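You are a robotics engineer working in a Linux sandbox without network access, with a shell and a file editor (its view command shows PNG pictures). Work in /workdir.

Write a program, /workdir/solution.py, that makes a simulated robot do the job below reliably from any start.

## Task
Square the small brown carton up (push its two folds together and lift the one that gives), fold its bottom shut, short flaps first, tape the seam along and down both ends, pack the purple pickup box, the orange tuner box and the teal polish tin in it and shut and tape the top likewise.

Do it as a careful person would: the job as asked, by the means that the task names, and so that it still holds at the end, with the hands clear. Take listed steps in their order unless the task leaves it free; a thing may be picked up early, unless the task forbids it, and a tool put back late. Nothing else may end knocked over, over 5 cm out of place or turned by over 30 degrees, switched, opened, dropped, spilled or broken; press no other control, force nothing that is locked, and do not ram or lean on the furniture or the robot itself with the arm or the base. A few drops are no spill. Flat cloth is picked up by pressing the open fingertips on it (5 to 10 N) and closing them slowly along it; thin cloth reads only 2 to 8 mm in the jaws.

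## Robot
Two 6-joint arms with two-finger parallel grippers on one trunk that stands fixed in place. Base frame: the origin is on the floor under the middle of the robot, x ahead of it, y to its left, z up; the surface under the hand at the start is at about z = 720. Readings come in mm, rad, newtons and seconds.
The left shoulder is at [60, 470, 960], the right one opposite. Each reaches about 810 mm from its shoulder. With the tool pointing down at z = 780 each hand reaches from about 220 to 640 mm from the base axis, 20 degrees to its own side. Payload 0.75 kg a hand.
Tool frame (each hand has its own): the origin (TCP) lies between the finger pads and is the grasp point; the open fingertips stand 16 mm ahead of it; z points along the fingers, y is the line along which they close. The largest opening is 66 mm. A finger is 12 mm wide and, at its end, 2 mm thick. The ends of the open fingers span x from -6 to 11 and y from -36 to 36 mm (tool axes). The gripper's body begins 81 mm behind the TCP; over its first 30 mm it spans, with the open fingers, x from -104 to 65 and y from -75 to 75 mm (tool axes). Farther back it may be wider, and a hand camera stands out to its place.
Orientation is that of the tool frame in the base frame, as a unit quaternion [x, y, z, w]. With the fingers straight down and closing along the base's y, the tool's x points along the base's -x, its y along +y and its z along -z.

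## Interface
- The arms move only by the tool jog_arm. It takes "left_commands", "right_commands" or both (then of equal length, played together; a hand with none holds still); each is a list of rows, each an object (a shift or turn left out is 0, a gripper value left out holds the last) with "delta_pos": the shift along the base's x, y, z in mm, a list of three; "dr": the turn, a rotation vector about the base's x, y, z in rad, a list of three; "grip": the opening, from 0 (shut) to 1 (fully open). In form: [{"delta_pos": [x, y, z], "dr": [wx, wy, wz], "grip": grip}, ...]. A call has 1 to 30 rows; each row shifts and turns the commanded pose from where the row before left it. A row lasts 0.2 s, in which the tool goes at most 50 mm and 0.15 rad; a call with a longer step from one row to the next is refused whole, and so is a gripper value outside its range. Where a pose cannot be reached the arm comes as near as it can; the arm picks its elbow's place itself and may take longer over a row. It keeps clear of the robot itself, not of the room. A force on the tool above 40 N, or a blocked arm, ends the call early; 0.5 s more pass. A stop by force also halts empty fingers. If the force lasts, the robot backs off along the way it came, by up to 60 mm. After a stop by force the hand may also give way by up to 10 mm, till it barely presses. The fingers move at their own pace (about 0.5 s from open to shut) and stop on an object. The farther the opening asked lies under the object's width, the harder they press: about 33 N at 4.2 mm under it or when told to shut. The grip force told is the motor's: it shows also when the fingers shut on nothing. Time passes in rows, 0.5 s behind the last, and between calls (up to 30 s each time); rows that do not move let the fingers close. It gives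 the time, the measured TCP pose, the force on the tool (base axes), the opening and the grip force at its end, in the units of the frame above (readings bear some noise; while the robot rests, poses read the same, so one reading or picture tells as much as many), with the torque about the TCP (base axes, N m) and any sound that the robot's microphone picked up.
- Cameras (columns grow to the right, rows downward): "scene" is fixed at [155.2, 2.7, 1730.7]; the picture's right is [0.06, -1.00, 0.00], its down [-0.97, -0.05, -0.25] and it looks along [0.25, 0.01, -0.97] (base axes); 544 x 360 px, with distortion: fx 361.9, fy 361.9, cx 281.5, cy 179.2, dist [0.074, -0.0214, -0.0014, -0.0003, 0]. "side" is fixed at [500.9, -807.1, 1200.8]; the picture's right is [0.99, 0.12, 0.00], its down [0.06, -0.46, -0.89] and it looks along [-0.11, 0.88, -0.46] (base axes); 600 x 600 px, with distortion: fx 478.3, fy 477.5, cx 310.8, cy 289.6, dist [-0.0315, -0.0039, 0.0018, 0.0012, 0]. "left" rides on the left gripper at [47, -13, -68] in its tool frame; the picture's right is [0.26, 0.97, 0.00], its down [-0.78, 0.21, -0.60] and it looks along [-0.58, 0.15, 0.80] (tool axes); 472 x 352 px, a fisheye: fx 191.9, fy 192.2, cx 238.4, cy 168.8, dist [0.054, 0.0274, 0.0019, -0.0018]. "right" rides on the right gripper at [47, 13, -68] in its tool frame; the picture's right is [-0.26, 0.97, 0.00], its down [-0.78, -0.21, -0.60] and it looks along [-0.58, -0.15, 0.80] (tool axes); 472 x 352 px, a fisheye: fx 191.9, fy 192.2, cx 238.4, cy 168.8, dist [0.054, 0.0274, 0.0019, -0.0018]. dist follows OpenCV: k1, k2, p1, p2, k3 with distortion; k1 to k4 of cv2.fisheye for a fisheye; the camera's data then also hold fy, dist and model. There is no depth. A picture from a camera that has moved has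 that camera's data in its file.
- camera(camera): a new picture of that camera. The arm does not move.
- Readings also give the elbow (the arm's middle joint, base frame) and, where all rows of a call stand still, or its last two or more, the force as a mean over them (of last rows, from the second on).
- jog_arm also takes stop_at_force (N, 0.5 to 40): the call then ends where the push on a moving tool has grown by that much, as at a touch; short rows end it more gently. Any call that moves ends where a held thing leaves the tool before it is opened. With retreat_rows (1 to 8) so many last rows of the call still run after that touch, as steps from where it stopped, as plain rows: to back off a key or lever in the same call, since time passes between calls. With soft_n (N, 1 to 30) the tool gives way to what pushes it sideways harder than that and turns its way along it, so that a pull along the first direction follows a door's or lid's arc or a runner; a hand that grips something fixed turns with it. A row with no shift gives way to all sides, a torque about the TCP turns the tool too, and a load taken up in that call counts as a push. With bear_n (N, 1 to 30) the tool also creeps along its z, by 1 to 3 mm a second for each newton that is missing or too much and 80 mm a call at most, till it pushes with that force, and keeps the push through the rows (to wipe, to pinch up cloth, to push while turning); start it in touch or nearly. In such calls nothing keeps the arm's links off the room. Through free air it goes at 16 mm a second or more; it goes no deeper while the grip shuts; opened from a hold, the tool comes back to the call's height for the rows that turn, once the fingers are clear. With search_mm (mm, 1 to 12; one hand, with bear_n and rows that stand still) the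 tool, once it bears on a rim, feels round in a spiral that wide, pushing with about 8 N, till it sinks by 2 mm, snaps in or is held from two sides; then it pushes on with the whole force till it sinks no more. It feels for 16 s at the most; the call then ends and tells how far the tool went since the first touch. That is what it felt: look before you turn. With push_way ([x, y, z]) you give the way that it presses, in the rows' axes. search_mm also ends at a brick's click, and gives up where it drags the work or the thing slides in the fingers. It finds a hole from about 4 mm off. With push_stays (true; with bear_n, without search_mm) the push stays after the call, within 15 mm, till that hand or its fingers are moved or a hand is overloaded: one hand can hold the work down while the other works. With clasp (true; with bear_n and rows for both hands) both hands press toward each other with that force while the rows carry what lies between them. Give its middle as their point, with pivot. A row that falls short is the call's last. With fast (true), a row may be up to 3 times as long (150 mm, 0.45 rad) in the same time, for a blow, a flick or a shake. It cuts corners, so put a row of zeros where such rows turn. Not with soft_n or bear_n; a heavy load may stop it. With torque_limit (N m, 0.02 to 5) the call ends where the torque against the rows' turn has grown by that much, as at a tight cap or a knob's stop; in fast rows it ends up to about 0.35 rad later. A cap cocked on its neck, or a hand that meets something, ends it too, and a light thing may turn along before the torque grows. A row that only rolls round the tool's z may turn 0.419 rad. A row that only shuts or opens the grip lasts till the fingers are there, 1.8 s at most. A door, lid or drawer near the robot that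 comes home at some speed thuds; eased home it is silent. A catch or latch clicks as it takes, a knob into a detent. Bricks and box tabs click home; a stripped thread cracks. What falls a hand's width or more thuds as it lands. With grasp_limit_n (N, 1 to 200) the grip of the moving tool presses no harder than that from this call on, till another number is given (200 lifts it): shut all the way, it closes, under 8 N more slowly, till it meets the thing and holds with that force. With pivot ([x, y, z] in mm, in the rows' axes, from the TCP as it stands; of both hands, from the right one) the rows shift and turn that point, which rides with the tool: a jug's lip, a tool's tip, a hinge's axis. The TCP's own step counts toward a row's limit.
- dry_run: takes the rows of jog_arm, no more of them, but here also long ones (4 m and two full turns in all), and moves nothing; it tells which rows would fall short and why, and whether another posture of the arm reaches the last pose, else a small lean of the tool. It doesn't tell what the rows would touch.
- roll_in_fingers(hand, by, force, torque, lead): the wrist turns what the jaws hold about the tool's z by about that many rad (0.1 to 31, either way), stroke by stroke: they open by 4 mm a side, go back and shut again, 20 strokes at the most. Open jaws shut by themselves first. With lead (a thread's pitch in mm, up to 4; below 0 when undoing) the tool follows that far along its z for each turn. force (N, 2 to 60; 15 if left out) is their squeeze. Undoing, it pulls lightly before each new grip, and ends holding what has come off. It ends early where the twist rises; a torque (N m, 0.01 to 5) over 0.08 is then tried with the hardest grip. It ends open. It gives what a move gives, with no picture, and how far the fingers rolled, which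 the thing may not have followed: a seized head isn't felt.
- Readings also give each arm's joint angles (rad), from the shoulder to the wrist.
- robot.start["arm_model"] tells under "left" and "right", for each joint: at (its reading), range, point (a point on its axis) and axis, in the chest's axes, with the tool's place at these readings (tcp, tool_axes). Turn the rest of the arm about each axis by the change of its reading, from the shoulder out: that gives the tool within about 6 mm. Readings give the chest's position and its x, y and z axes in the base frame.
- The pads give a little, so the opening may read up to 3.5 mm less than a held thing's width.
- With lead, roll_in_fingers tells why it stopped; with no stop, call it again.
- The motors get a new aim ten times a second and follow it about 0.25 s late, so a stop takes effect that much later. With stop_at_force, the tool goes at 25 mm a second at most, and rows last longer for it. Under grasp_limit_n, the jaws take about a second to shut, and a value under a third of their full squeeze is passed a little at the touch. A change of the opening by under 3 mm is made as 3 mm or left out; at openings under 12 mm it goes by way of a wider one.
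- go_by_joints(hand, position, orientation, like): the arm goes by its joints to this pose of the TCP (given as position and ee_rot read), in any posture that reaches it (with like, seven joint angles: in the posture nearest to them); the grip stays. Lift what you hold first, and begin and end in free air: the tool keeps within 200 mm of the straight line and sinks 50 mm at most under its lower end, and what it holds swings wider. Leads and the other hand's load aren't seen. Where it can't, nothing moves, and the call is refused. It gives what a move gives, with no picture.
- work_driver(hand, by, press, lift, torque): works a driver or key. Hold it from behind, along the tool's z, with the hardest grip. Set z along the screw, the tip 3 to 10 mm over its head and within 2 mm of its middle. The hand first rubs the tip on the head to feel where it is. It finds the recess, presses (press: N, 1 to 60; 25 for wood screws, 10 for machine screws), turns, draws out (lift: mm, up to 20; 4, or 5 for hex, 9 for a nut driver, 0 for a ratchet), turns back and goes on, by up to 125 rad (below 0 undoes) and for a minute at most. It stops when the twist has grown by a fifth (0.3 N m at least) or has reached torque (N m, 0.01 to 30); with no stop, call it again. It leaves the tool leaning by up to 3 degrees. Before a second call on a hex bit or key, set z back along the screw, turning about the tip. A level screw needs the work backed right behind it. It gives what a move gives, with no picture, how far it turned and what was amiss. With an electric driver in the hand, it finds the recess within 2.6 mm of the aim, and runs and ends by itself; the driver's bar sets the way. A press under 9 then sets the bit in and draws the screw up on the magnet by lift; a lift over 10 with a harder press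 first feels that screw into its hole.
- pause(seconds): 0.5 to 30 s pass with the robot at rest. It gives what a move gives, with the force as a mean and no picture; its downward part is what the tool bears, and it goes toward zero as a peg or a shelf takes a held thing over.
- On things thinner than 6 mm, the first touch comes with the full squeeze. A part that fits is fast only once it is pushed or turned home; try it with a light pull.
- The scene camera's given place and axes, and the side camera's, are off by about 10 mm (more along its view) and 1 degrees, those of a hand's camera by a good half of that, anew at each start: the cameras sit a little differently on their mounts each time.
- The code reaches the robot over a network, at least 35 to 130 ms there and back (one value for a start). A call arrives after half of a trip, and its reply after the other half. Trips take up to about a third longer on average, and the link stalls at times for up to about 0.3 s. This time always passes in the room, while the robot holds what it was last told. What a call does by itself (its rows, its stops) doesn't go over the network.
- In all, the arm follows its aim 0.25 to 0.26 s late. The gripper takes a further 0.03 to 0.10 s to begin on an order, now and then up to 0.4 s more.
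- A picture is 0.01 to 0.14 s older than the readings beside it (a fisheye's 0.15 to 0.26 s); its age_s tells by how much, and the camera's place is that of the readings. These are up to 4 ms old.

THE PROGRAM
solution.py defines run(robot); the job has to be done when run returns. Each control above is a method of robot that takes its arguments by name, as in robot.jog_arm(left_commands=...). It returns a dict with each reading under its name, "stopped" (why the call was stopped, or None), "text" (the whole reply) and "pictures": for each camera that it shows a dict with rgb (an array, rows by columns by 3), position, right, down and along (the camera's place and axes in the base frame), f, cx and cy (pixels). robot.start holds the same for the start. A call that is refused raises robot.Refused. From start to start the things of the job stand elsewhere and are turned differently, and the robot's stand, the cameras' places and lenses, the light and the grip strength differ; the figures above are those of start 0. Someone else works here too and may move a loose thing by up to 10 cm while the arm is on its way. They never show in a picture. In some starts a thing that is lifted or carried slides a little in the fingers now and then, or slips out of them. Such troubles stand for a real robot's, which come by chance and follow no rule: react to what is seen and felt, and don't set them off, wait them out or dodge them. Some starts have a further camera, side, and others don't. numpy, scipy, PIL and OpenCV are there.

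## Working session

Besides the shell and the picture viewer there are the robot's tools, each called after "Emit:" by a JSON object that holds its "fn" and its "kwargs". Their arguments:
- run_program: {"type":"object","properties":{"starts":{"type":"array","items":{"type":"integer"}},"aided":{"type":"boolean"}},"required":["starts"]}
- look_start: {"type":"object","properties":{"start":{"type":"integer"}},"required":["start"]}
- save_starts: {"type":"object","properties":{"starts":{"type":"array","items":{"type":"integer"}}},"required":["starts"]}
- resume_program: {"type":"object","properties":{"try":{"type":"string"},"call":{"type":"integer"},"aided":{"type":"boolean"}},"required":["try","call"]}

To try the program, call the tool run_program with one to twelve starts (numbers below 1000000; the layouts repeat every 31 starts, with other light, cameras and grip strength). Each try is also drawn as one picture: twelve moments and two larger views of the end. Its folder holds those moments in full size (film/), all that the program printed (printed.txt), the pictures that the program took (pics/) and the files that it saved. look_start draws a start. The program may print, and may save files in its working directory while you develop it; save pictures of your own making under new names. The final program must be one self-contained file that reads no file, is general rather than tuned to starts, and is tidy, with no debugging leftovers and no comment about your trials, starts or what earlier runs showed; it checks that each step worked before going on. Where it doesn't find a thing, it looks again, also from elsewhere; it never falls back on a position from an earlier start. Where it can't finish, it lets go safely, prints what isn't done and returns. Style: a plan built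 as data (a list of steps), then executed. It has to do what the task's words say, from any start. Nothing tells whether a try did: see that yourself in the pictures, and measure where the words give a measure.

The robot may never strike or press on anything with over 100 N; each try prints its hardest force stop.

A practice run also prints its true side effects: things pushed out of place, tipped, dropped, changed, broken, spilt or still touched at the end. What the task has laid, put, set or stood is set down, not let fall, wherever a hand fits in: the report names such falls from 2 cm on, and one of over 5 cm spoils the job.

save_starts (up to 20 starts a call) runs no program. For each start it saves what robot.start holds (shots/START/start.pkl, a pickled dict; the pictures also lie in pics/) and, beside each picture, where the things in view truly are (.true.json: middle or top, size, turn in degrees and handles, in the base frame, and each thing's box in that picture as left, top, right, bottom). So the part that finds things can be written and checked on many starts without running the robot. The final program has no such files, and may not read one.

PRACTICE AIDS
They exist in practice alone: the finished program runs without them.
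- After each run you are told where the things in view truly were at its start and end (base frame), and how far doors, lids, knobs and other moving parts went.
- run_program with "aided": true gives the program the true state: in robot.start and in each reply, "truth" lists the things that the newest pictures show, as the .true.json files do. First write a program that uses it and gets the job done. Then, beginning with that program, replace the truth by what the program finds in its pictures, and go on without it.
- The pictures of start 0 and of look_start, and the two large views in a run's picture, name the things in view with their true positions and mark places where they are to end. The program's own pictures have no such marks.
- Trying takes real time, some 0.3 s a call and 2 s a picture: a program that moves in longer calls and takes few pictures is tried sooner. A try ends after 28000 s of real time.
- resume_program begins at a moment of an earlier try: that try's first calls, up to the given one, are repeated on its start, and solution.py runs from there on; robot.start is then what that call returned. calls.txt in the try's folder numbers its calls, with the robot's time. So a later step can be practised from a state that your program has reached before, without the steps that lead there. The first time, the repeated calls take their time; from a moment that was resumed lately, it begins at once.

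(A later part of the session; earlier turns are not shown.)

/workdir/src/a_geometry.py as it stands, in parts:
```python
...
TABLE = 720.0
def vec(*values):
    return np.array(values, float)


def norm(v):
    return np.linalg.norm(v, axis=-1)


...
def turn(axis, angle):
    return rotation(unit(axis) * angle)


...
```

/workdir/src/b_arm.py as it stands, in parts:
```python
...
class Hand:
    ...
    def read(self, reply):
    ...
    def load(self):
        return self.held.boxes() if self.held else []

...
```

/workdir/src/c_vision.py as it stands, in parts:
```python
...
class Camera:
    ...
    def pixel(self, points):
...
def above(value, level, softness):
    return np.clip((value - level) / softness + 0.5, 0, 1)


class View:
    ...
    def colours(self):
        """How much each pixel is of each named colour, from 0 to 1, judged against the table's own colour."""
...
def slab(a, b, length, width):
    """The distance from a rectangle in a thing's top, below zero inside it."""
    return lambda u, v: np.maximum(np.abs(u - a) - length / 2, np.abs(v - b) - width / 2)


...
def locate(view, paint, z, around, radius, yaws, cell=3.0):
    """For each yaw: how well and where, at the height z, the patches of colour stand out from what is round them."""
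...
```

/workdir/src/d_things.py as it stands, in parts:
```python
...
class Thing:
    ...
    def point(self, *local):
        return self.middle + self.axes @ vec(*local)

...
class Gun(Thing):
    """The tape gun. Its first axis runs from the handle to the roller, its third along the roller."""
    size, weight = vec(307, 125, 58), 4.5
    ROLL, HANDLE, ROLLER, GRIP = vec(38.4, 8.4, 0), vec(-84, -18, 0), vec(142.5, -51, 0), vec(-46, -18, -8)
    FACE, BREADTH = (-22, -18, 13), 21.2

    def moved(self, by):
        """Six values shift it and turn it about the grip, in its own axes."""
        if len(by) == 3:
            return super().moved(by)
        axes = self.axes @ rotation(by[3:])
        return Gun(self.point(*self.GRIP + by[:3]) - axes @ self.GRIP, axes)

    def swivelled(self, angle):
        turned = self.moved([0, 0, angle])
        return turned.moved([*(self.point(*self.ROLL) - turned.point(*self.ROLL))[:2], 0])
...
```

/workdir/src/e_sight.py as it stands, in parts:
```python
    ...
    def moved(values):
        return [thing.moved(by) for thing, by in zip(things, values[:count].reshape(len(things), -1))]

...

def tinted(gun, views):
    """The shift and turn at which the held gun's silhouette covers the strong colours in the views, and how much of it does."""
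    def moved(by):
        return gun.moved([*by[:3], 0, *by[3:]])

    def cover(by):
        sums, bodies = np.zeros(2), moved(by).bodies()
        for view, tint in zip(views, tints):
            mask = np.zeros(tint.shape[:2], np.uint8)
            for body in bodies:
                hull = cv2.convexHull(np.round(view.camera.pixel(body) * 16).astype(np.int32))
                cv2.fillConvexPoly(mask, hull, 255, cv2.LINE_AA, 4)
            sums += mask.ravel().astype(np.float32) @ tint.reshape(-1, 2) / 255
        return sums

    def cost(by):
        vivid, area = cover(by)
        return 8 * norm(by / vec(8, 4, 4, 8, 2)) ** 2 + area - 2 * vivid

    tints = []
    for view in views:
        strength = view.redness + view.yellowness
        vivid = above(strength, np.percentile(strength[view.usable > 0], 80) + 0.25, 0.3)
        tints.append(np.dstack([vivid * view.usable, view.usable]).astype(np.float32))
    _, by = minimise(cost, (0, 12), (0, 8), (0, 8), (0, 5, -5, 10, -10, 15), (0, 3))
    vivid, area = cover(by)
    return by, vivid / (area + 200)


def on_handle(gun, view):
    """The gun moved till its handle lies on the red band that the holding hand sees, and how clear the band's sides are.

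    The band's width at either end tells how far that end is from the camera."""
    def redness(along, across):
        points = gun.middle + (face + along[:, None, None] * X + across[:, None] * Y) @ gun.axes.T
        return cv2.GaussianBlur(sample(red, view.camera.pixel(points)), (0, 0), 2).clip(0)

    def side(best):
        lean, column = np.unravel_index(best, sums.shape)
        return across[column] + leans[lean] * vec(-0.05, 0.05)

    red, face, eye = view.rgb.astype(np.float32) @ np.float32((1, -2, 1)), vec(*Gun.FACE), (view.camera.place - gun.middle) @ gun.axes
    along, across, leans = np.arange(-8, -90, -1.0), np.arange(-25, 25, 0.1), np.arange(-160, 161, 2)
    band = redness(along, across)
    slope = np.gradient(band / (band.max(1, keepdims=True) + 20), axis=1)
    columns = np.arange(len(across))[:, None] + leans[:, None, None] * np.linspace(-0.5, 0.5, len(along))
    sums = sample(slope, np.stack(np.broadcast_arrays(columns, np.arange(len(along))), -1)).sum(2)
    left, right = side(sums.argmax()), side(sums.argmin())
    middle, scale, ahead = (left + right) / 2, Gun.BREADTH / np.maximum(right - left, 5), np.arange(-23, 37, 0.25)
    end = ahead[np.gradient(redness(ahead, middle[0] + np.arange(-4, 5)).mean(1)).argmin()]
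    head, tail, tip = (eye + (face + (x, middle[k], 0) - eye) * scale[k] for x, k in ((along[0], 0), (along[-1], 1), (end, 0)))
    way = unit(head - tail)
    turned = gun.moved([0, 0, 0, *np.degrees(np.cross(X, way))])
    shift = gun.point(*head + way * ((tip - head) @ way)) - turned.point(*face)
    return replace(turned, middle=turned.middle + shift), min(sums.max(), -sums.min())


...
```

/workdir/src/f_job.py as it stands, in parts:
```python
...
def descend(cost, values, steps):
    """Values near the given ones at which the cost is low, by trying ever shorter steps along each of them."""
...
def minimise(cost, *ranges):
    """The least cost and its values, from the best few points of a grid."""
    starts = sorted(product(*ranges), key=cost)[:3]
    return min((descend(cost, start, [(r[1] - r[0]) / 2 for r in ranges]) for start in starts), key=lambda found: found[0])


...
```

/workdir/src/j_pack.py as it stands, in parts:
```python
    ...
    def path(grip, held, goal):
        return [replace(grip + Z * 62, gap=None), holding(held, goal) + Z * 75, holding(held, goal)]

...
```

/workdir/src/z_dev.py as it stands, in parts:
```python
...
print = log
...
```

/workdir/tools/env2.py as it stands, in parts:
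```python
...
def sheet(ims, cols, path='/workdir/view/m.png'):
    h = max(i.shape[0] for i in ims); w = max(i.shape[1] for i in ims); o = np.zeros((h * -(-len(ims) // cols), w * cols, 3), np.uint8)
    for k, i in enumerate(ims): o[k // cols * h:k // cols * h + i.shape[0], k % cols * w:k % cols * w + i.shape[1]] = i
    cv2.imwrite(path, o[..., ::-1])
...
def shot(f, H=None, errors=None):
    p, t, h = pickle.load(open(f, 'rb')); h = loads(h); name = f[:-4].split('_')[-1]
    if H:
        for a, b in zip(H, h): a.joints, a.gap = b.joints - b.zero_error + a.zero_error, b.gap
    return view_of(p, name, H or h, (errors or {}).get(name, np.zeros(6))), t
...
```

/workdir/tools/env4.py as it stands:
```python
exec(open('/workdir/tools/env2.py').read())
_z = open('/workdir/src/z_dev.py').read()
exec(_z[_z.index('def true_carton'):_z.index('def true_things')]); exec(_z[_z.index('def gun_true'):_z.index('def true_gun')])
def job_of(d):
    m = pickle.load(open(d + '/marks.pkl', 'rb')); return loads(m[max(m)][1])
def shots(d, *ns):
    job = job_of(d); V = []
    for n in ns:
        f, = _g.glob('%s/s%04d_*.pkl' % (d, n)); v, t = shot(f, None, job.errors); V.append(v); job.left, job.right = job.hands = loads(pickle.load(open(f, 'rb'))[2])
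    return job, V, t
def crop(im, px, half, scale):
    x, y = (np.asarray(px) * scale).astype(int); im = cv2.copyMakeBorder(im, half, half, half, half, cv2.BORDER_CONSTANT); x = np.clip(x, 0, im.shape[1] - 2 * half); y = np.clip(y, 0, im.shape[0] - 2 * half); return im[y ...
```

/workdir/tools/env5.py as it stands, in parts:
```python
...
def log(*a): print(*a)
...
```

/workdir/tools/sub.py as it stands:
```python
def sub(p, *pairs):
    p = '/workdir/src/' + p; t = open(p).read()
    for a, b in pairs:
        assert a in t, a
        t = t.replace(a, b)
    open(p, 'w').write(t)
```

```bash
cd /workdir; cat src/z_dev.py; cat tools/env5.py
```

```text
# ===== development harness =====
import builtins, glob, io, os, pickle, time, traceback
np.set_printoptions(precision=1, suppress=True, linewidth=200)
def log(*a):
    t = ' '.join(str(np.round(x, 1)) if isinstance(x, (float, np.floating)) else str(x) for x in a)
    t = re.sub(r'\s+', ' ', t).replace('[ ', '[').replace(' ]', ']'); t = re.sub(r'\.([\] ])', r'\1', t).replace('-0 ', '0 ').replace('-0]', '0]')
    with open('log.txt', 'a') as f: builtins.print(SPY.n, t, file=f)
print = log
class _P(pickle.Pickler):
    def persistent_id(s, o):
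        if isinstance(o, Spy): return 'robot'
        if isinstance(o, type) and globals().get(o.__name__) is o: return o.__name__
class _U(pickle.Unpickler):
    def persistent_load(s, i): return globals().get('SPY') if i == 'robot' else globals()[i]
def dumps(o): f = io.BytesIO(); _P(f).dump(o); return f.getvalue()
def loads(b): return _U(io.BytesIO(b)).load()
class Spy:
    def __init__(s, robot): s.r, s.n, s.truth, s.start, s.Refused, s.job, s.shots = robot, 0, {}, robot.start, robot.Refused, None, []; s.take(robot.start)
    def take(s, r):
        for t in r.get('truth') or []:
            k = t['name'].replace('small brown ', ''); old = s.truth.get(k)
            if old and 'centre' in t and not k.startswith(('carton', 'red')) and norm(vec(*t['centre']) - old['centre']) > 12 and not any(h.holds for h in s.job.hands): s.moved = getattr(s, 'moved', []) + [(s.n, k)]
            s.truth[k] = dict(t, n=s.n)
    def __getattr__(s, name):
        if name not in ('jog_arm', 'camera', 'pause', 'go_by_joints'): raise AttributeError(name)
        def call(**k):
            try: r = getattr(s.r, name)(**k)
            except s.Refused as e: s.n += 1; log('  REFUSED', name, str(e)[:150]); raise
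            s.n += 1; s.take(r)
            extra = [l for l in r['text'].split('\n') if l and not l.startswith(('clock', 'left_', 'right_', 'chest', 'left joints', 'right joints', 'stops so far', 'stopped in'))]
            if name != 'camera' and (extra or r['stopped'] and 'as was asked' not in r['stopped']): log('  !', (r['stopped'] or '')[:110], ' '.join(extra)[:160])
            if name == 'camera' and s.job:
                pickle.dump((r['pictures'][k['camera']], s.truth, dumps(s.job.hands)), open('s%04d_%s.pkl' % (s.n, k['camera']), 'wb'))
            return r
        return call
NAMES = {'carton': 'carton', 'board': 'order board', 'purple box': 'purple pickup box', 'orange box': 'orange tuner box', 'tin': 'teal polish tin', 'gun': 'red tape gun'}
def true_carton(T, shear=90, still=False):
    ALL = T
    T = {k[7:]: t for k, t in T.items() if k.startswith('carton ') and 'pivot' in t}
    n = max(t.get('n', 0) for t in T.values()); T = {k: t for k, t in T.items() if t.get('n', 0) == n or still}
    th = [180 - t['now'] if k == 'back wall' else t['now'] for k, t in T.items() if k.endswith('wall')]
    m = Carton(vec(0, 0, 0), np.eye(3), th[0] if th else shear, np.zeros((2, 4))); A, B = [], []; g = m.slant; o = np.cross(g, Z)
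    for k, t in T.items():
        w = k.split()
        if w[1] == 'wall': p, ax = m.at(*{'right': (1, -1), 'back': (1, 1), 'left': (-1, 1)}[w[0]]), Z
        else:
            e = 1 if w[1] == 'bottom' else -1; m.bends[(e + 1) // 2, ['front', 'right', 'back', 'left'].index(w[0])] = t['now']
            p, ax = {'front': (m.at(0, -1, e * 50.5) - Y * 1.7, -X), 'back': (m.at(0, 1, e * 50.5) + Y * 1.7, X), 'right': (m.at(1, 0, e * 47) + o * 1.7, -g), 'left': (m.at(-1, 0, e * 47) - o * 1.7, g)}[w[0]]; ax = ax * e
        A += [p - ax * 30, p + ax * 30]; B += [vec(*t['pivot']) - vec(*t['axis']) * 30, vec(*t['pivot']) + vec(*t['axis']) * 30]
    A, B = np.array(A), np.array(B)
    if np.linalg.svd(A - A.mean(0))[1][1] < 10: return true_carton(ALL, shear, True) if not still else m
    R = Rotation.align_vectors(B - B.mean(0), A - A.mean(0))[0].as_matrix()
    if abs(R[2, 2]) > 0.7 and R[:, 0] @ heading(-55) < 0: return Carton(B.mean(0) - R @ A.mean(0), R * (-1, -1, 1), m.shear, np.roll(m.bends, 2, 1))
    return Carton(B.mean(0) - R @ A.mean(0), R, m.shear, m.bends)
def true_things(t):
    out = {'carton': true_carton(t, still=True)}
    for k, o in {**goods(), 'board': Block(vec(0, 0, TABLE + 4.5), np.eye(3), vec(150, 290, 9), 'any'), 'gun': Gun(vec(0, 0, TABLE + 29), np.eye(3))}.items():
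        if NAMES[k] in t: out[k] = o.placed(vec(*t[NAMES[k]]['centre']), t[NAMES[k]]['yaw'])
    return out

def gauge(job, p=None):
    if not hasattr(job, 'shift0'):
        T = true_things(SPY.truth); ks = [k for k in ('carton', 'board') if k in T]; job.shift0 = np.mean([(job.things[k].middle - T[k].middle) * (1, 1, 0) for k in ks[:1]], 0)
    return job.shift0
def truth_of(job, name):
    if name == 'carton': t = true_carton(SPY.truth, job.carton.shear)
    else:
        T = SPY.truth[NAMES[name]]; t = job.things[name].placed(vec(*T['centre']), T['yaw']); t.middle[2] = T['centre'][2]; t.tilt = T['tilt']
    t.middle = t.middle + getattr(job, 'shift0', 0); return t
def told(c):
    tip = np.degrees(np.arccos(np.abs(c.axes[2]).max()))
    return 'C%s d%.0f%s th%.0f%s' % (c.middle.round().astype(int), c.yaw, ' tip%.0f' % tip if tip > 1.5 else '', c.shear, ''.join(' %s%s' % (n, b.round().astype(int)) for n, b in zip('TB', c.bends) if np.abs(b).max() > 2.5 and b.min() < 87))
def sh(job, tag='', *hands):
    log(tag, *['%s e%s f%s%s' % (h.name[0], (h.at.p - h.goal.p).round(), h.force.round(), ' o%.0f' % h.gap if h.gap < 65 else '') for h in hands], told(truth_of(job, 'carton')) if SPY.truth and 'carton' in job.things else '')
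def rs(job, tag):
    if not SPY.truth: return
    c = truth_of(job, 'carton'); way = unit(at_height(job.carton.axes[:, 0], 0)); F = np.array([way, Z]); o = []
    P = [c.at(a, b) for a in (-1, 1) for b in (-1, 1)]; pair = max((P[0], P[3]), (P[1], P[2]), key=lambda p: norm(p[0] - p[1]) * (1 if c.shear < 90 else -1)); pair = sorted(pair, key=lambda p: p @ way)
    for h, p in zip(job.hands, pair): o += [h.name[0], 'tip%s e%s f%s' % ((F @ (h.at.point(TIP_HIGH) - p)).round(), (F @ h.miss).round(), (F @ h.force).round())]
    log(tag, *o, 'z', np.sort([p[2] - TABLE for p in P])[:2].round(), 'near %.0f' % (pair[0][2] - TABLE), 'th%.0f' % c.shear, 'x%.0f' % (job.left.miss @ np.cross(Z, way)))
def gun_true(t, guess):
    from scipy.optimize import least_squares
    c = vec(*t['centre']); hv = vec(*t['handles'][0]) - c
    def res(r):
        R = guess @ rotation(r); u = R[:, 0]
        return np.r_[R @ vec(-93.8, -18.2, 0) - hv, np.degrees(np.arccos(np.clip(R[2, 2], -1, 1))) - t['tilt'], 2 * np.hypot(u[0], u[1]) * wrap(azimuth(u) - t['yaw']), (np.abs(R[2]) @ vec(307, 125, 58) - np.diff(t['foot_top_z'])) / 2, r / 100]
    return Gun(c, guess @ rotation(least_squares(res, np.zeros(3)).x))
def true_gun(job):
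    h = job.right; g = gun_true(SPY.truth['red tape gun'], (h.held.carried(h.at) if h.held else job.things.get('gun', job.gun_home)).axes); return replace(g, middle=g.middle + job.shift0)
def rg(job, tag):
    if not SPY.truth: return log(tag)
    h = job.right; g = true_gun(job); c = truth_of(job, 'carton'); T = -at_height(c.axes[:, 0], 0); F = np.array([T, np.cross(T, Z), Z]); r = F @ (g.point(*Gun.ROLLER) - c.middle - Z * 52.3); G = g.within(h.at)
    e = turn_between(held_gun(PITCH).axes, G.axes) @ G.axes
    log(re.sub(r'\.\d+|,', '', str(tag)), 'R%s L%.0f t%.0f y%.0f' % (r.round(), np.degrees(np.arctan2(-g.axes[:, 0] @ T, -g.axes[2, 0])), np.degrees(g.axes[2, 2]), np.degrees(g.axes[:, 2] @ T)), 'in', (G.point(*Gun.GRIP) @ G.axes).round(), e.round(), 'e%s f%s o%.0f' % ((F @ h.miss).round(), (F @ h.force).round(), h.gap), 'C%s d%.0f' % (c.middle[:2].round(), c.yaw), c.bends[c.upper_end, ::2].round() if c.bends[c.upper_end, ::2].min() < 88 else '')
def ri(job, tag, h, name):
    if not SPY.truth: return log(tag)
    t = SPY.truth[NAMES[name]]; c = truth_of(job, 'carton'); m = vec(*t['centre']) + job.shift0; F = turn(Z, c.yaw)
    log(tag, h.name[0], 'e%s f%s o%.0f' % (h.miss.round(), h.force.round(), h.gap), 'in', (h.at.R.T @ (m - h.at.p)).round(), 'C', ((m - c.middle) @ F).round()[:2], 'z', t['foot_top_z'], 'tilt', t['tilt'], 'dy%.0f' % wrap(t['yaw'] - azimuth(h.at.R[:, 1]) + 90, 180), 'C%s d%.0f' % (c.middle[:2].round(), c.yaw), '' if t['n'] == SPY.n else 'old')
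def noted(job, name, found, result):
    if not SPY.truth or name != 'carton' and NAMES[name] not in SPY.truth: return log('  look', name, 'm%.2f n%d' % (result.match, result.count), told(found) if name == 'carton' else found.middle.round())
    if not hasattr(job, 'shift0'): return
    if name == 'gun' and job.right.held:
        t = true_gun(job); return log('  look gun m%.2f n%d' % (result.match, result.count), 'roller err', ((found.point(*Gun.ROLLER) - t.point(*Gun.ROLLER)) @ t.axes).round(), (turn_between(t.axes, found.axes) @ t.axes).round())
    t = truth_of(job, name); e = np.r_[(found.middle - t.middle)[:2], 0 if name == 'tin' else wrap(found.yaw - t.yaw, 180)]
    log('  look', name[:6], 'm%.2f n%d' % (result.match, result.count), 'err', e.round(), *(('th%.0f' % (found.shear - t.shear), '' if t.lying else (found.bends - t.bends)[t.upper_end].round(), told(t)) if name == 'carton' else ()))
Job.noted = noted
def noted_trouble(job, e):
    log('TROUBLE', '' if isinstance(e, Trouble) else 'CRASH ' + repr(e), [(f.name, f.lineno) for f in traceback.extract_tb(e.__traceback__)[1:5]], getattr(SPY, 'moved', '')); job.views(*job.hands); sh(job, '', *job.hands)
Job.noted_trouble = noted_trouble
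def run(robot):
    global SPY
    SPY = Spy(robot); job = SPY.job = Job(SPY); first = 0; marks = {}
    for f in glob.glob('/workdir/runs/%s/marks.pkl' % globals().get('RESUME', 'none')):
        for n, (k, blob, truth) in pickle.load(open(f, 'rb')).items():
            old = loads(blob)
            if abs(old.reply['clock'] - robot.start['clock']) < 3 and all(norm(h.reading.p - g.reading.p) < 1 for h, g in zip(old.hands, job.hands)) and n:
                SPY.n, first, SPY.job, SPY.truth = n, k, old, {**truth, **{k: dict(t, n=n) for k, t in SPY.truth.items()}}; marks = {m: v for m, v in pickle.load(open(f, 'rb')).items() if m <= n}; log('resumed', f, k)
    job = SPY.job
    try:
        for k, (what, do, *arguments) in list(enumerate(PLAN))[first:globals().get('LAST')]:
            job.reply = {key: v for key, v in job.reply.items() if key != 'pictures'}; marks[SPY.n] = (k, dumps(job), dict(SPY.truth)); pickle.dump(marks, open('marks.pkl', 'wb'))
            t0 = time.process_time(); log('==', k, what, 't%d' % job.reply['clock'])
            if not globals().get('RETRY'): do(job, *arguments)
            elif not attempt(job, what, do, *arguments): raise Trouble('gave up')
            if k == 0 and SPY.truth:
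                T = true_things(SPY.truth); gauge(job); log('  gauge', job.shift0, *[n[0] + str(np.r_[(t.middle - T[n].middle - job.shift0)[:2], 0 if n == 'tin' else wrap(t.yaw - T[n].yaw, 180)].round()) for n, t in job.things.items() if n in T])
        job.reply = {key: v for key, v in job.reply.items() if key != 'pictures'}; marks[SPY.n] = (k + 1, dumps(job), dict(SPY.truth)); pickle.dump(marks, open('marks.pkl', 'wb'))
        log('== end t%d cpu%d' % (job.reply['clock'], time.process_time()), getattr(SPY, 'moved', ''))
    except Exception as e:
        log('FAILED', repr(e) if isinstance(e, Trouble) else traceback.format_exc()[-500:], [(f.name, f.lineno) for f in traceback.extract_tb(e.__traceback__)[2:5]], getattr(SPY, 'moved', '')); job.views(*job.hands); sh(job, '', *job.hands)
exec(open('/workdir/tools/env4.py').read())
def log(*a): print(*a)
def sh(*a): pass
rg = ri = rs = sh
def mark(d, k):
    d, = _g.glob('/workdir/runs/' + d); m = pickle.load(open(d + '/marks.pkl', 'rb')); return next(loads(v[1]) for v in m.values() if v[0] == k)
def why(h, P, job, *but):
    st = in_step({h: P}, 200, 50)[h]; q, room = max((h.track(st, f) for f in (0, 1)), key=lambda r: r[1]); cl = h.clearance(q, job.obstacles('carton', *but), max(p.gap or 0 for p in P))
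    k = int(np.argmax([norm(p.force) for p in st]))
    return 'room%.2f cl%d@%d/%d str%d jump%.2f q5[%d %d]' % (room, cl.min(), cl.argmin(), len(cl), norm(h.pose(q[k] + h.give(q[k], st[k])).p - h.pose(q[k]).p), np.abs(np.diff(q, axis=0)).max(), *np.degrees([q[:, 4].min(), q[:, 4].max()]))
```

```bash
cd /workdir; cat tools/env4.py; cat tools/raw.py; for d in runs/087_start8*; do echo $d $(ls $d/s0*.pkl | tail -6 | xargs -n1 basename | sed 's/.pkl//'); grep -h GUN $d/log.txt | cut -c1-150; done; grep -n "def with_gun_aside" -A32 src/g_square.py
```

```text
exec(open('/workdir/tools/env2.py').read())
_z = open('/workdir/src/z_dev.py').read()
exec(_z[_z.index('def true_carton'):_z.index('def true_things')]); exec(_z[_z.index('def gun_true'):_z.index('def true_gun')])
def job_of(d):
    m = pickle.load(open(d + '/marks.pkl', 'rb')); return loads(m[max(m)][1])
def shots(d, *ns):
    job = job_of(d); V = []
    for n in ns:
        f, = _g.glob('%s/s%04d_*.pkl' % (d, n)); v, t = shot(f, None, job.errors); V.append(v); job.left, job.right = job.hands = loads(pickle.load(open(f, 'rb'))[2])
    return job, V, t
def crop(im, px, half, scale):
    x, y = (np.asarray(px) * scale).astype(int); im = cv2.copyMakeBorder(im, half, half, half, half, cv2.BORDER_CONSTANT); x = np.clip(x, 0, im.shape[1] - 2 * half); y = np.clip(y, 0, im.shape[0] - 2 * half); return im[y:y + 2 * half, x:x + 2 * half]
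"""raw.py RUN n... : the saved pictures side by side"""
import sys, glob, pickle, numpy as np, cv2
ims = []
for n in sys.argv[2:]:
    f, = glob.glob('/workdir/runs/%s/s%04d_*.pkl' % (sys.argv[1], int(n))); p, t, _ = pickle.load(open(f, 'rb')); im = p['rgb']; ims.append(cv2.resize(im, (im.shape[1] * 400 // im.shape[0], 400)))
    for k, v in t.items():
        if 'gun' in k: print(n, k, v['centre'], v['yaw'], v['tilt'], v.get('foot_top_z'), 'seen at', v['n'])
cv2.imwrite('/workdir/view/m.png', np.hstack(ims)[..., ::-1])
runs/087_start80 s0062_right s0080_scene s0081_side s0082_right s0085_right s0088_right
89 GUN [637.0, -764.0, 747.0] -168.0 176 [708.0, 787.0] [[732.0, -763.0, 741.0]] 88
runs/087_start81 s0062_right s0079_scene s0080_side s0081_right s0084_right s0087_right
88 GUN [738.0, -355.0, 749.0] 172.0 0 [720.0, 778.0] [[833.0, -351.0, 749.0]] 87
runs/087_start82 s0058_right s0062_right s0076_scene s0077_side s0078_left s0079_right
runs/087_start83 s0062_right s0079_scene s0080_side s0081_right s0084_right s0087_right
88 GUN [667.0, -475.0, 747.0] -167.0 176 [707.0, 788.0] [[762.0, -471.0, 741.0]] 87
runs/087_start84 s0062_right s0080_scene s0081_side s0082_right s0085_right s0088_right
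89 GUN [416.0, -625.0, 749.0] 15.0 0 [720.0, 778.0] [[330.0, -665.0, 749.0]] 89
runs/087_start85 s0061_right s0079_scene s0080_side s0081_right s0084_right s0087_right
88 GUN [412.0, -448.0, 754.0] 5.0 175 [711.0, 798.0] [[318.0, -439.0, 746.0]] 88
runs/087_start86 s0062_right s0080_scene s0081_side s0082_right s0085_right s0088_right
89 GUN [512.0, -341.0, 772.0] -90.0 90 [666.0, 878.0] [[512.0, -247.0, 760.0]] 89
runs/087_start87 s0062_right s0079_scene s0080_side s0081_right s0084_right s0087_right
88 GUN [428.0, -368.0, 749.0] 0.0 174 [705.0, 793.0] [[335.0, -351.0, 744.0]] 88
85:def with_gun_aside(job, best_place):
86-    """The least cost of a piece of work and its place, after sliding the gun aside if it is in the way."""
87-    roomier, aside, best = copy(job), job.gun_home.moved([0, -95, 0]), best_place(job)
88-    roomier.things = {**job.things, 'gun': aside}
89-    if best[0] > 1 and best_place(roomier)[0] < best[0] - 0.6:
90-        slide_gun(job, aside)
91-        return best_place(job)
92-    return best
93-
94-
95-def lay_out(job):
96-    """Slide the flat carton to where both hands have room to square it up."""
97-    def placed(place, yaw):
98-        return job.carton.placed(vec(*place[:2], 0), yaw)
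99-
100-    def turning_effort(place):
101-        room = min(room_for(placed(place, yaw + needed * share), job.obstacles('carton')) for share in np.linspace(0, 1, 7))
102-        return dragging(job, placed(place, yaw), placed(place, yaw + stroke))[0] + lack(room, 20) + norm(place - here) / 400
103-
104-    def best_place(job):
105-        return minimise(lambda values: opening_effort(job, placed(values, values[2])),
106-                        range(385, 480, 30), range(-240, -90, 35), range(-100, -50, 15))
107-
108-    if not job.carton.flat:
109-        return
110-    least, best = with_gun_aside(job, best_place)
111-    log('  best', best, round(least, 2), 'now', round(opening_effort(job, job.carton), 2))
112-    for slack in np.linspace(0.15, 1, 14):
113-        here, yaw, needed = job.carton.middle[:2], job.carton.yaw, wrap(best[2] - job.carton.yaw)
114-        stroke = np.clip(needed, -45, 45)
115-        if not job.carton.flat or opening_effort(job, job.carton) < least + slack:
116-            return
117-        cost, place = descend(lambda place: opening_effort(job, placed(place, yaw)), best[:2], (16, 16))
```

```bash
cd /workdir; cat tools/env2.py; cat > tools/m_drop.py <<'E'
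import glob, pickle, numpy as np, cv2
rows=[]
for s in (80,83,85,86):
    fs=sorted(glob.glob('/workdir/runs/087_start%d/s0*.pkl'%s))[-5:]
    ims=[pickle.load(open(f,'rb'))[0]['rgb'] for f in (fs[0],fs[1],fs[2],fs[3])]
    rows.append(np.hstack([cv2.resize(im,(im.shape[1]*250//im.shape[0],250)) for im in ims]))
w=max(r.shape[1] for r in rows)
cv2.imwrite('/workdir/view/m.png', np.vstack([np.pad(r,((0,0),(0,w-r.shape[1]),(0,0))) for r in rows])[...,::-1])
E
python3 tools/m_drop.py
```

```text
import glob as _g, json, pickle, os, sys, time
for _f in sorted(_g.glob('/workdir/src/[a-y]_*.py')): exec(compile(open(_f).read(), _f, 'exec'), globals())
np.set_printoptions(precision=1, suppress=True, linewidth=200)
def start(s): return pickle.load(open(f'/workdir/shots/{s}/start.pkl', 'rb'))
def truth0(s):
    t = {}
    for c in ['scene', 'side', 'left', 'right']:
        for th in json.load(open(f'/workdir/shots/{s}/pics/000_{c}.true.json'))['things']: t[th['name'].replace('small brown ', '')] = th
    return t
def draw(view, cam, outline, scale=2, im=None, colour=(0, 255, 255)):
    if im is None: im = cv2.resize(view.rgb, None, fx=scale, fy=scale, interpolation=cv2.INTER_CUBIC)
    _, _, px, n = outline.pieces(view, cam, 5)
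    for p in (px + 0.5) * scale - 0.5: cv2.circle(im, (int(p[0] * 16), int(p[1] * 16)), 14, colour, -1, cv2.LINE_AA, 4)
    return im
def sheet(ims, cols, path='/workdir/view/m.png'):
    h = max(i.shape[0] for i in ims); w = max(i.shape[1] for i in ims); o = np.zeros((h * -(-len(ims) // cols), w * cols, 3), np.uint8)
    for k, i in enumerate(ims): o[k // cols * h:k // cols * h + i.shape[0], k % cols * w:k % cols * w + i.shape[1]] = i
    cv2.imwrite(path, o[..., ::-1])
def label(im, t): im = np.ascontiguousarray(im); cv2.putText(im, str(t), (3, 13), 0, 0.45, (255, 255, 0)); return im
NAMES = {'carton': 'carton', 'board': 'order board', 'purple box': 'purple pickup box', 'orange box': 'orange tuner box', 'tin': 'teal polish tin', 'gun': 'red tape gun'}
def true_carton(T, shear=90, still=False):
    T = {k[7:]: t for k, t in T.items() if k.startswith('carton ') and 'pivot' in t}
    n = max(t.get('n', 0) for t in T.values()); T = {k: t for k, t in T.items() if t.get('n', 0) == n or still}
    th = [180 - t['now'] if k == 'back wall' else t['now'] for k, t in T.items() if k.endswith('wall')]
    m = Carton(vec(0, 0, 0), np.eye(3), th[0] if th else shear, np.zeros((2, 4))); A, B = [], []; g = m.slant; o = np.cross(g, Z)
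    for k, t in T.items():
        w = k.split()
        if w[1] == 'wall': p, ax = m.at(*{'right': (1, -1), 'back': (1, 1), 'left': (-1, 1)}[w[0]]), Z
        else:
            e = 1 if w[1] == 'bottom' else -1; m.bends[(e + 1) // 2, ['front', 'right', 'back', 'left'].index(w[0])] = t['now']
            p, ax = {'front': (m.at(0, -1, e * 50.5) - Y * 1.7, -X), 'back': (m.at(0, 1, e * 50.5) + Y * 1.7, X), 'right': (m.at(1, 0, e * 47) + o * 1.7, -g), 'left': (m.at(-1, 0, e * 47) - o * 1.7, g)}[w[0]]; ax = ax * e
        A += [p - ax * 30, p + ax * 30]; B += [vec(*t['pivot']) - vec(*t['axis']) * 30, vec(*t['pivot']) + vec(*t['axis']) * 30]
    A, B = np.array(A), np.array(B); R = Rotation.align_vectors(B - B.mean(0), A - A.mean(0))[0].as_matrix()
    return Carton(B.mean(0) - R @ A.mean(0), R, m.shear, m.bends)
def true_things(t):
    out = {'carton': true_carton(t, still=True)}
    for k, o in {**goods(), 'board': Block(vec(0, 0, TABLE + 4.5), np.eye(3), vec(150, 290, 9), 'any'), 'gun': Gun(vec(0, 0, TABLE + 29), np.eye(3))}.items():
        if NAMES[k] in t: out[k] = o.placed(vec(*t[NAMES[k]]['centre']), t[NAMES[k]]['yaw'])
    return out
import io
class _U(pickle.Unpickler):
    def persistent_load(s, i): return None if i == 'robot' else globals()[i]
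def loads(b): return _U(io.BytesIO(b)).load()
def shot(f, H=None, errors=None):
    p, t, h = pickle.load(open(f, 'rb')); h = loads(h); name = f[:-4].split('_')[-1]
    if H:
        for a, b in zip(H, h): a.joints, a.gap = b.joints - b.zero_error + a.zero_error, b.gap
    return view_of(p, name, H or h, (errors or {}).get(name, np.zeros(6))), t
SURVEYS = sorted(_g.glob('/workdir/runs/06[12]_*'))
def last_truth(d): return pickle.load(open(sorted(_g.glob(d + '/s*.pkl'))[-1], 'rb'))[1]
```

View /workdir/view/m.png

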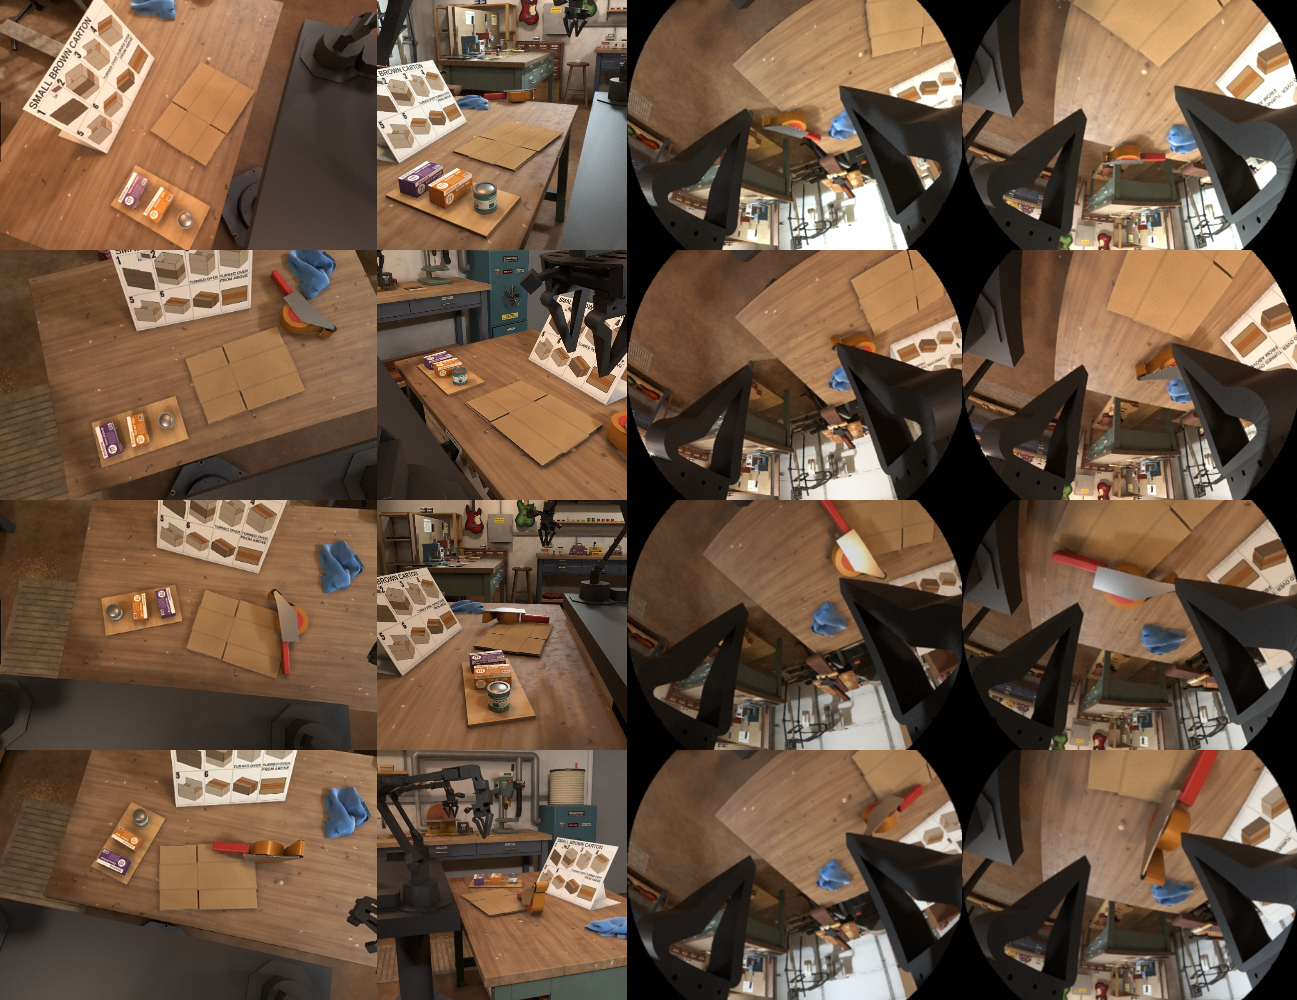

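```bash
cd /workdir; rm -rf bak_src_087; cp -r src bak_src_087; python3 - <<'E'
exec(open('/workdir/tools/sub.py').read())
sub('d_things.py',
("""    FACE, BREADTH = (-22, -18, 13), 21.2
""","""    FACE, BREADTH = (-22, -18, 13), 21.2
    SIDE_PLATE = np.array([(-38, -30, -27), (-38, 25, -27), (66, 25, -27), (150, -42, -27), (142, -55, -27)])
    RESTING = [(np.eye(3), 29), (turn(X, 180), 28), (turn(Y, -22) @ turn(X, -90), 49), (turn(Y, -7) @ turn(X, 90), 45)]
"""))
s=open('/workdir/src/e_sight.py').read()
a=s.index('def tinted('); b=s.index('def on_handle(')
s=s[:a]+'''def tint_meter(views):
    """A function that counts the pixels of a gun's strongly coloured parts: those that show such a colour, and all."""
    def cover(gun):
        sums, bodies = np.zeros(2), [(body, 255) for body in gun.bodies()]
        for view, tint in zip(views, tints):
            mask, behind = np.zeros(tint.shape[:2], np.uint8), (view.camera.place - gun.middle) @ gun.axes[:, 2] < 0
            for body, value in bodies + [(gun.middle + Gun.SIDE_PLATE @ gun.axes.T, 0)] * int(behind):
                hull = cv2.convexHull(np.round(view.camera.pixel(body).clip(-5e3, 5e3) * 16).astype(np.int32))
                cv2.fillConvexPoly(mask, hull, value, cv2.LINE_AA, 4)
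            sums += mask.ravel().astype(np.float32) @ tint.reshape(-1, 2) / 255
        return sums

    tints = []
    for view in views:
        strength = view.redness + view.yellowness
        vivid = above(strength, np.percentile(strength[view.usable > 0], 80) + 0.25, 0.3)
        tints.append(np.dstack([vivid * view.usable, view.usable]).astype(np.float32))
    return cover


def tinted(gun, views):
    """The shift and turn at which the held gun's silhouette covers the strong colours in the views, and how much of it does."""
    def cover(by):
        return meter(gun.moved([*by[:3], 0, *by[3:]]))

    meter = tint_meter(views)
    _, by = minimise(lambda by: 8 * norm(by / vec(8, 4, 4, 8, 2)) ** 2 + cover(by) @ (-2, 1),
                     (0, 12), (0, 8), (0, 8), (0, 5, -5, 10, -10, 15), (0, 3))
    vivid, area = cover(by)
    return by, vivid / (area + 200)


def spot_fallen(views, around, radius):
    """The gun in whichever way it rests, found by its red handle and fitted by its strong colours, or None."""
    def fitted(gun):
        cost, by = descend(lambda by: meter(gun.moved(by)) @ (-2, 1), (0, 0, 0), (12, 12, 6))
        return cost, gun.moved(by)

    meter, guesses = tint_meter(views), []
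    for view in views:
        peaks = locate(view, [('red', slab(0, 0, 105, 22))], TABLE + 38, around, radius, range(0, 180, 10), 4.0)
        score, yaw, place = max(peaks, key=lambda peak: peak[0])
        for (axes, height), about in product(Gun.RESTING, (0, 180) if score > 0.25 else ()):
            gun = Gun(Z * (TABLE + height), turn(Z, yaw + about) @ axes)
            guesses.append(gun.moved([*(place - gun.point(*Gun.HANDLE - 8 * X))[:2], 0]))
    fits = [fitted(gun) for gun in sorted(guesses, key=lambda gun: meter(gun) @ (-2, 1))[:12]]
    log('  fallen', *['%d:%s' % (c, np.r_[g.middle[:2], g.yaw, g.axes[2, 1:] * 10].round()) for c, g in sorted(fits, key=lambda f: f[0])[:5:2]])
    cost, gun = min(fits, key=lambda found: found[0], default=(0, None))
    return gun if cost < -300 else None


'''+s[b:]
open('/workdir/src/e_sight.py','w').write(s)
E
cat > tools/t_fall.py <<'E'
exec(open('/workdir/tools/env5.py').read())
cases=[('087_start%d'%s,None) for s in (80,81,83,84,85,86,87)]+[('084_start71',812),('083_start54',509),('083_start56',438),('082_start49',991)]
for d,n in cases:
    d='/workdir/runs/'+d; job=job_of(d); fs=sorted(_g.glob(d+'/s0*.pkl')+_g.glob(d+'/s1*.pkl'))
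    fs=fs[-5:] if n is None else [f for f in fs if int(os.path.basename(f)[1:5])>=n][:14]
    V=[]
    for f in fs:
        if 'side' in f or 'left' in f: continue
        v,t=shot(f,None,job.errors); V.append(v)
    g=t['red tape gun']; print(d[-11:], g['centre'], g['yaw'], g['tilt'], [v.name[0] for v in V][:5])
    t0=time.time(); r=spot_fallen(V[:4], vec(560,-520,0), 380); print('   t%.1f'%(time.time()-t0))
E
python3 tools/t_fall.py
```

```text
087_start80 [637.0, -764.0, 747.0] -168.0 176 ['s', 'r', 'r', 'r']
  fallen -1997:[ 634. -761. -164.    0.  -10.] -328:[ 614. -763. -174.   -9.    0.] -228:[ 643. -758.  171.    0.   10.]
   t1.7
087_start81 [738.0, -355.0, 749.0] 172.0 0 ['s', 'r', 'r', 'r']
  fallen -1605:[ 738. -358.  172.    0.   10.] -326:[ 727. -333.  168.   -9.    0.] -2:[ 871. -340.   18.   10.    0.]
   t1.5
087_start83 [667.0, -475.0, 747.0] -167.0 176 ['s', 'r', 'r', 'r']
  fallen -3035:[ 665. -464. -164.    0.  -10.] -204:[ 666. -425.  166.   -9.    0.] 564:[ 862. -447.   13.    0.  -10.]
   t1.3
087_start84 [416.0, -625.0, 749.0] 15.0 0 ['s', 'r', 'r', 'r']
  fallen -5383:[ 418. -624.   14.    0.   10.] -1723:[ 407. -618.   32.   -9.    0.] -1637:[ 407. -619.   32.   10.    0.]
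   t1.5
087_start85 [412.0, -448.0, 754.0] 5.0 175 ['s', 'r', 'r', 'r']
  fallen -3472:[ 413. -444.    2.    0.  -10.] -3429:[ 414. -443.    3.    0.  -10.] 1154:[ 218. -410.  178.    0.  -10.]
   t1.0
087_start86 [512.0, -341.0, 772.0] -90.0 90 ['s', 'r', 'r', 'r']
  fallen -7925:[ 513. -338.  -92.   -9.    0.] -3102:[ 542. -334.  -79.   10.    0.] -2926:[ 560. -333.  -75.    0.   10.]
   t1.3
087_start87 [428.0, -368.0, 749.0] 0.0 174 ['s', 'r', 'r', 'r']
  fallen -3637:[ 427. -376.   -3.    0.  -10.] -3557:[ 426. -375.   -3.    0.  -10.] -491:[ 242. -334.  178.    0.  -10.]
   t1.2
084_start71 [607.0, -618.0, 770.0] 126.0 90 ['s', 'r', 's', 's', 's']
  fallen -3988:[ 603. -616.  127.   -9.    0.] -1144:[ 677. -707.  -55.   10.    0.] -1035:[ 679. -707.  -53.   -9.    0.]
   t1.2
083_start54 [586.0, -576.0, 748.0] 150.0 178 ['s', 's', 'r', 'r', 's']
  fallen -7650:[ 590. -571.  150.    0.  -10.] -4463:[ 643. -569.  -15.    0.  -10.] -3705:[ 646. -573.  -26.   10.    0.]
   t1.2
083_start56 [650.0, -533.0, 748.0] -176.0 177 ['s', 'r', 's', 's', 's']
  fallen -2781:[ 643. -537. -175.    0.  -10.] -2775:[ 643. -536. -175.    0.  -10.] 194:[ 649. -516.  163.   -9.    0.]
   t2.2
082_start49 [579.0, -452.0, 747.0] 137.0 176 ['s', 'r', 's', 's', 'r']
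  fallen -889:[ 635. -470.  -38.    0.  -10.] -873:[ 631. -465.  -37.    0.  -10.] -108:[ 631. -492.  -62.   -9.    0.]
   t1.3
```

```bash
cd /workdir; cat > /tmp/t.py <<'E'
exec(open('/workdir/tools/env5.py').read())
d='/workdir/runs/082_start49'; job=job_of(d); fs=[f for f in sorted(_g.glob(d+'/s*.pkl')) if int(os.path.basename(f)[1:5])>=991 and 'side' not in f and 'left' not in f][:8]
V=[shot(f,None,job.errors)[0] for f in fs]; print([os.path.basename(f) for f in fs])
ims=[]
for v in V[:5]:
    s=v.redness+v.yellowness; viv=above(s, np.percentile(s[v.usable>0],80)+0.25,0.3)
    px=v.camera.pixel(vec(579,-452,747)); ims.append(np.vstack([crop(cv2.resize(im,None,fx=1.5,fy=1.5),px,100,1.5) for im in (v.rgb,(np.dstack([viv,v.colours['red'],v.usable*.4])*255).astype(np.uint8))]))
sheet(ims,5)
for k in (0,2,3): spot_fallen(V[k:k+3], vec(560,-520,0), 380)
E
python3 /tmp/t.py
```

```text
['s0991_scene.pkl', 's0994_right.pkl', 's0998_scene.pkl', 's1000_scene.pkl', 's1007_right.pkl', 's1013_scene.pkl', 's1023_scene.pkl', 's1025_scene.pkl']
  fallen -549:[ 633. -467.  -37.    0.  -10.] -104:[ 645. -516.  -73.    0.   10.] -67:[ 631. -495.  -64.   -9.    0.]
  fallen -668:[ 631. -465.  -37.    0.  -10.] -383:[ 462. -289.  141.    0.  -10.] 148:[ 658. -463.  -40.   -9.    0.]
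  fallen -669:[ 636. -470.  -37.    0.  -10.] -385:[ 462. -289.  141.    0.  -10.] 158:[ 678. -482.  -48.    0.   10.]
```

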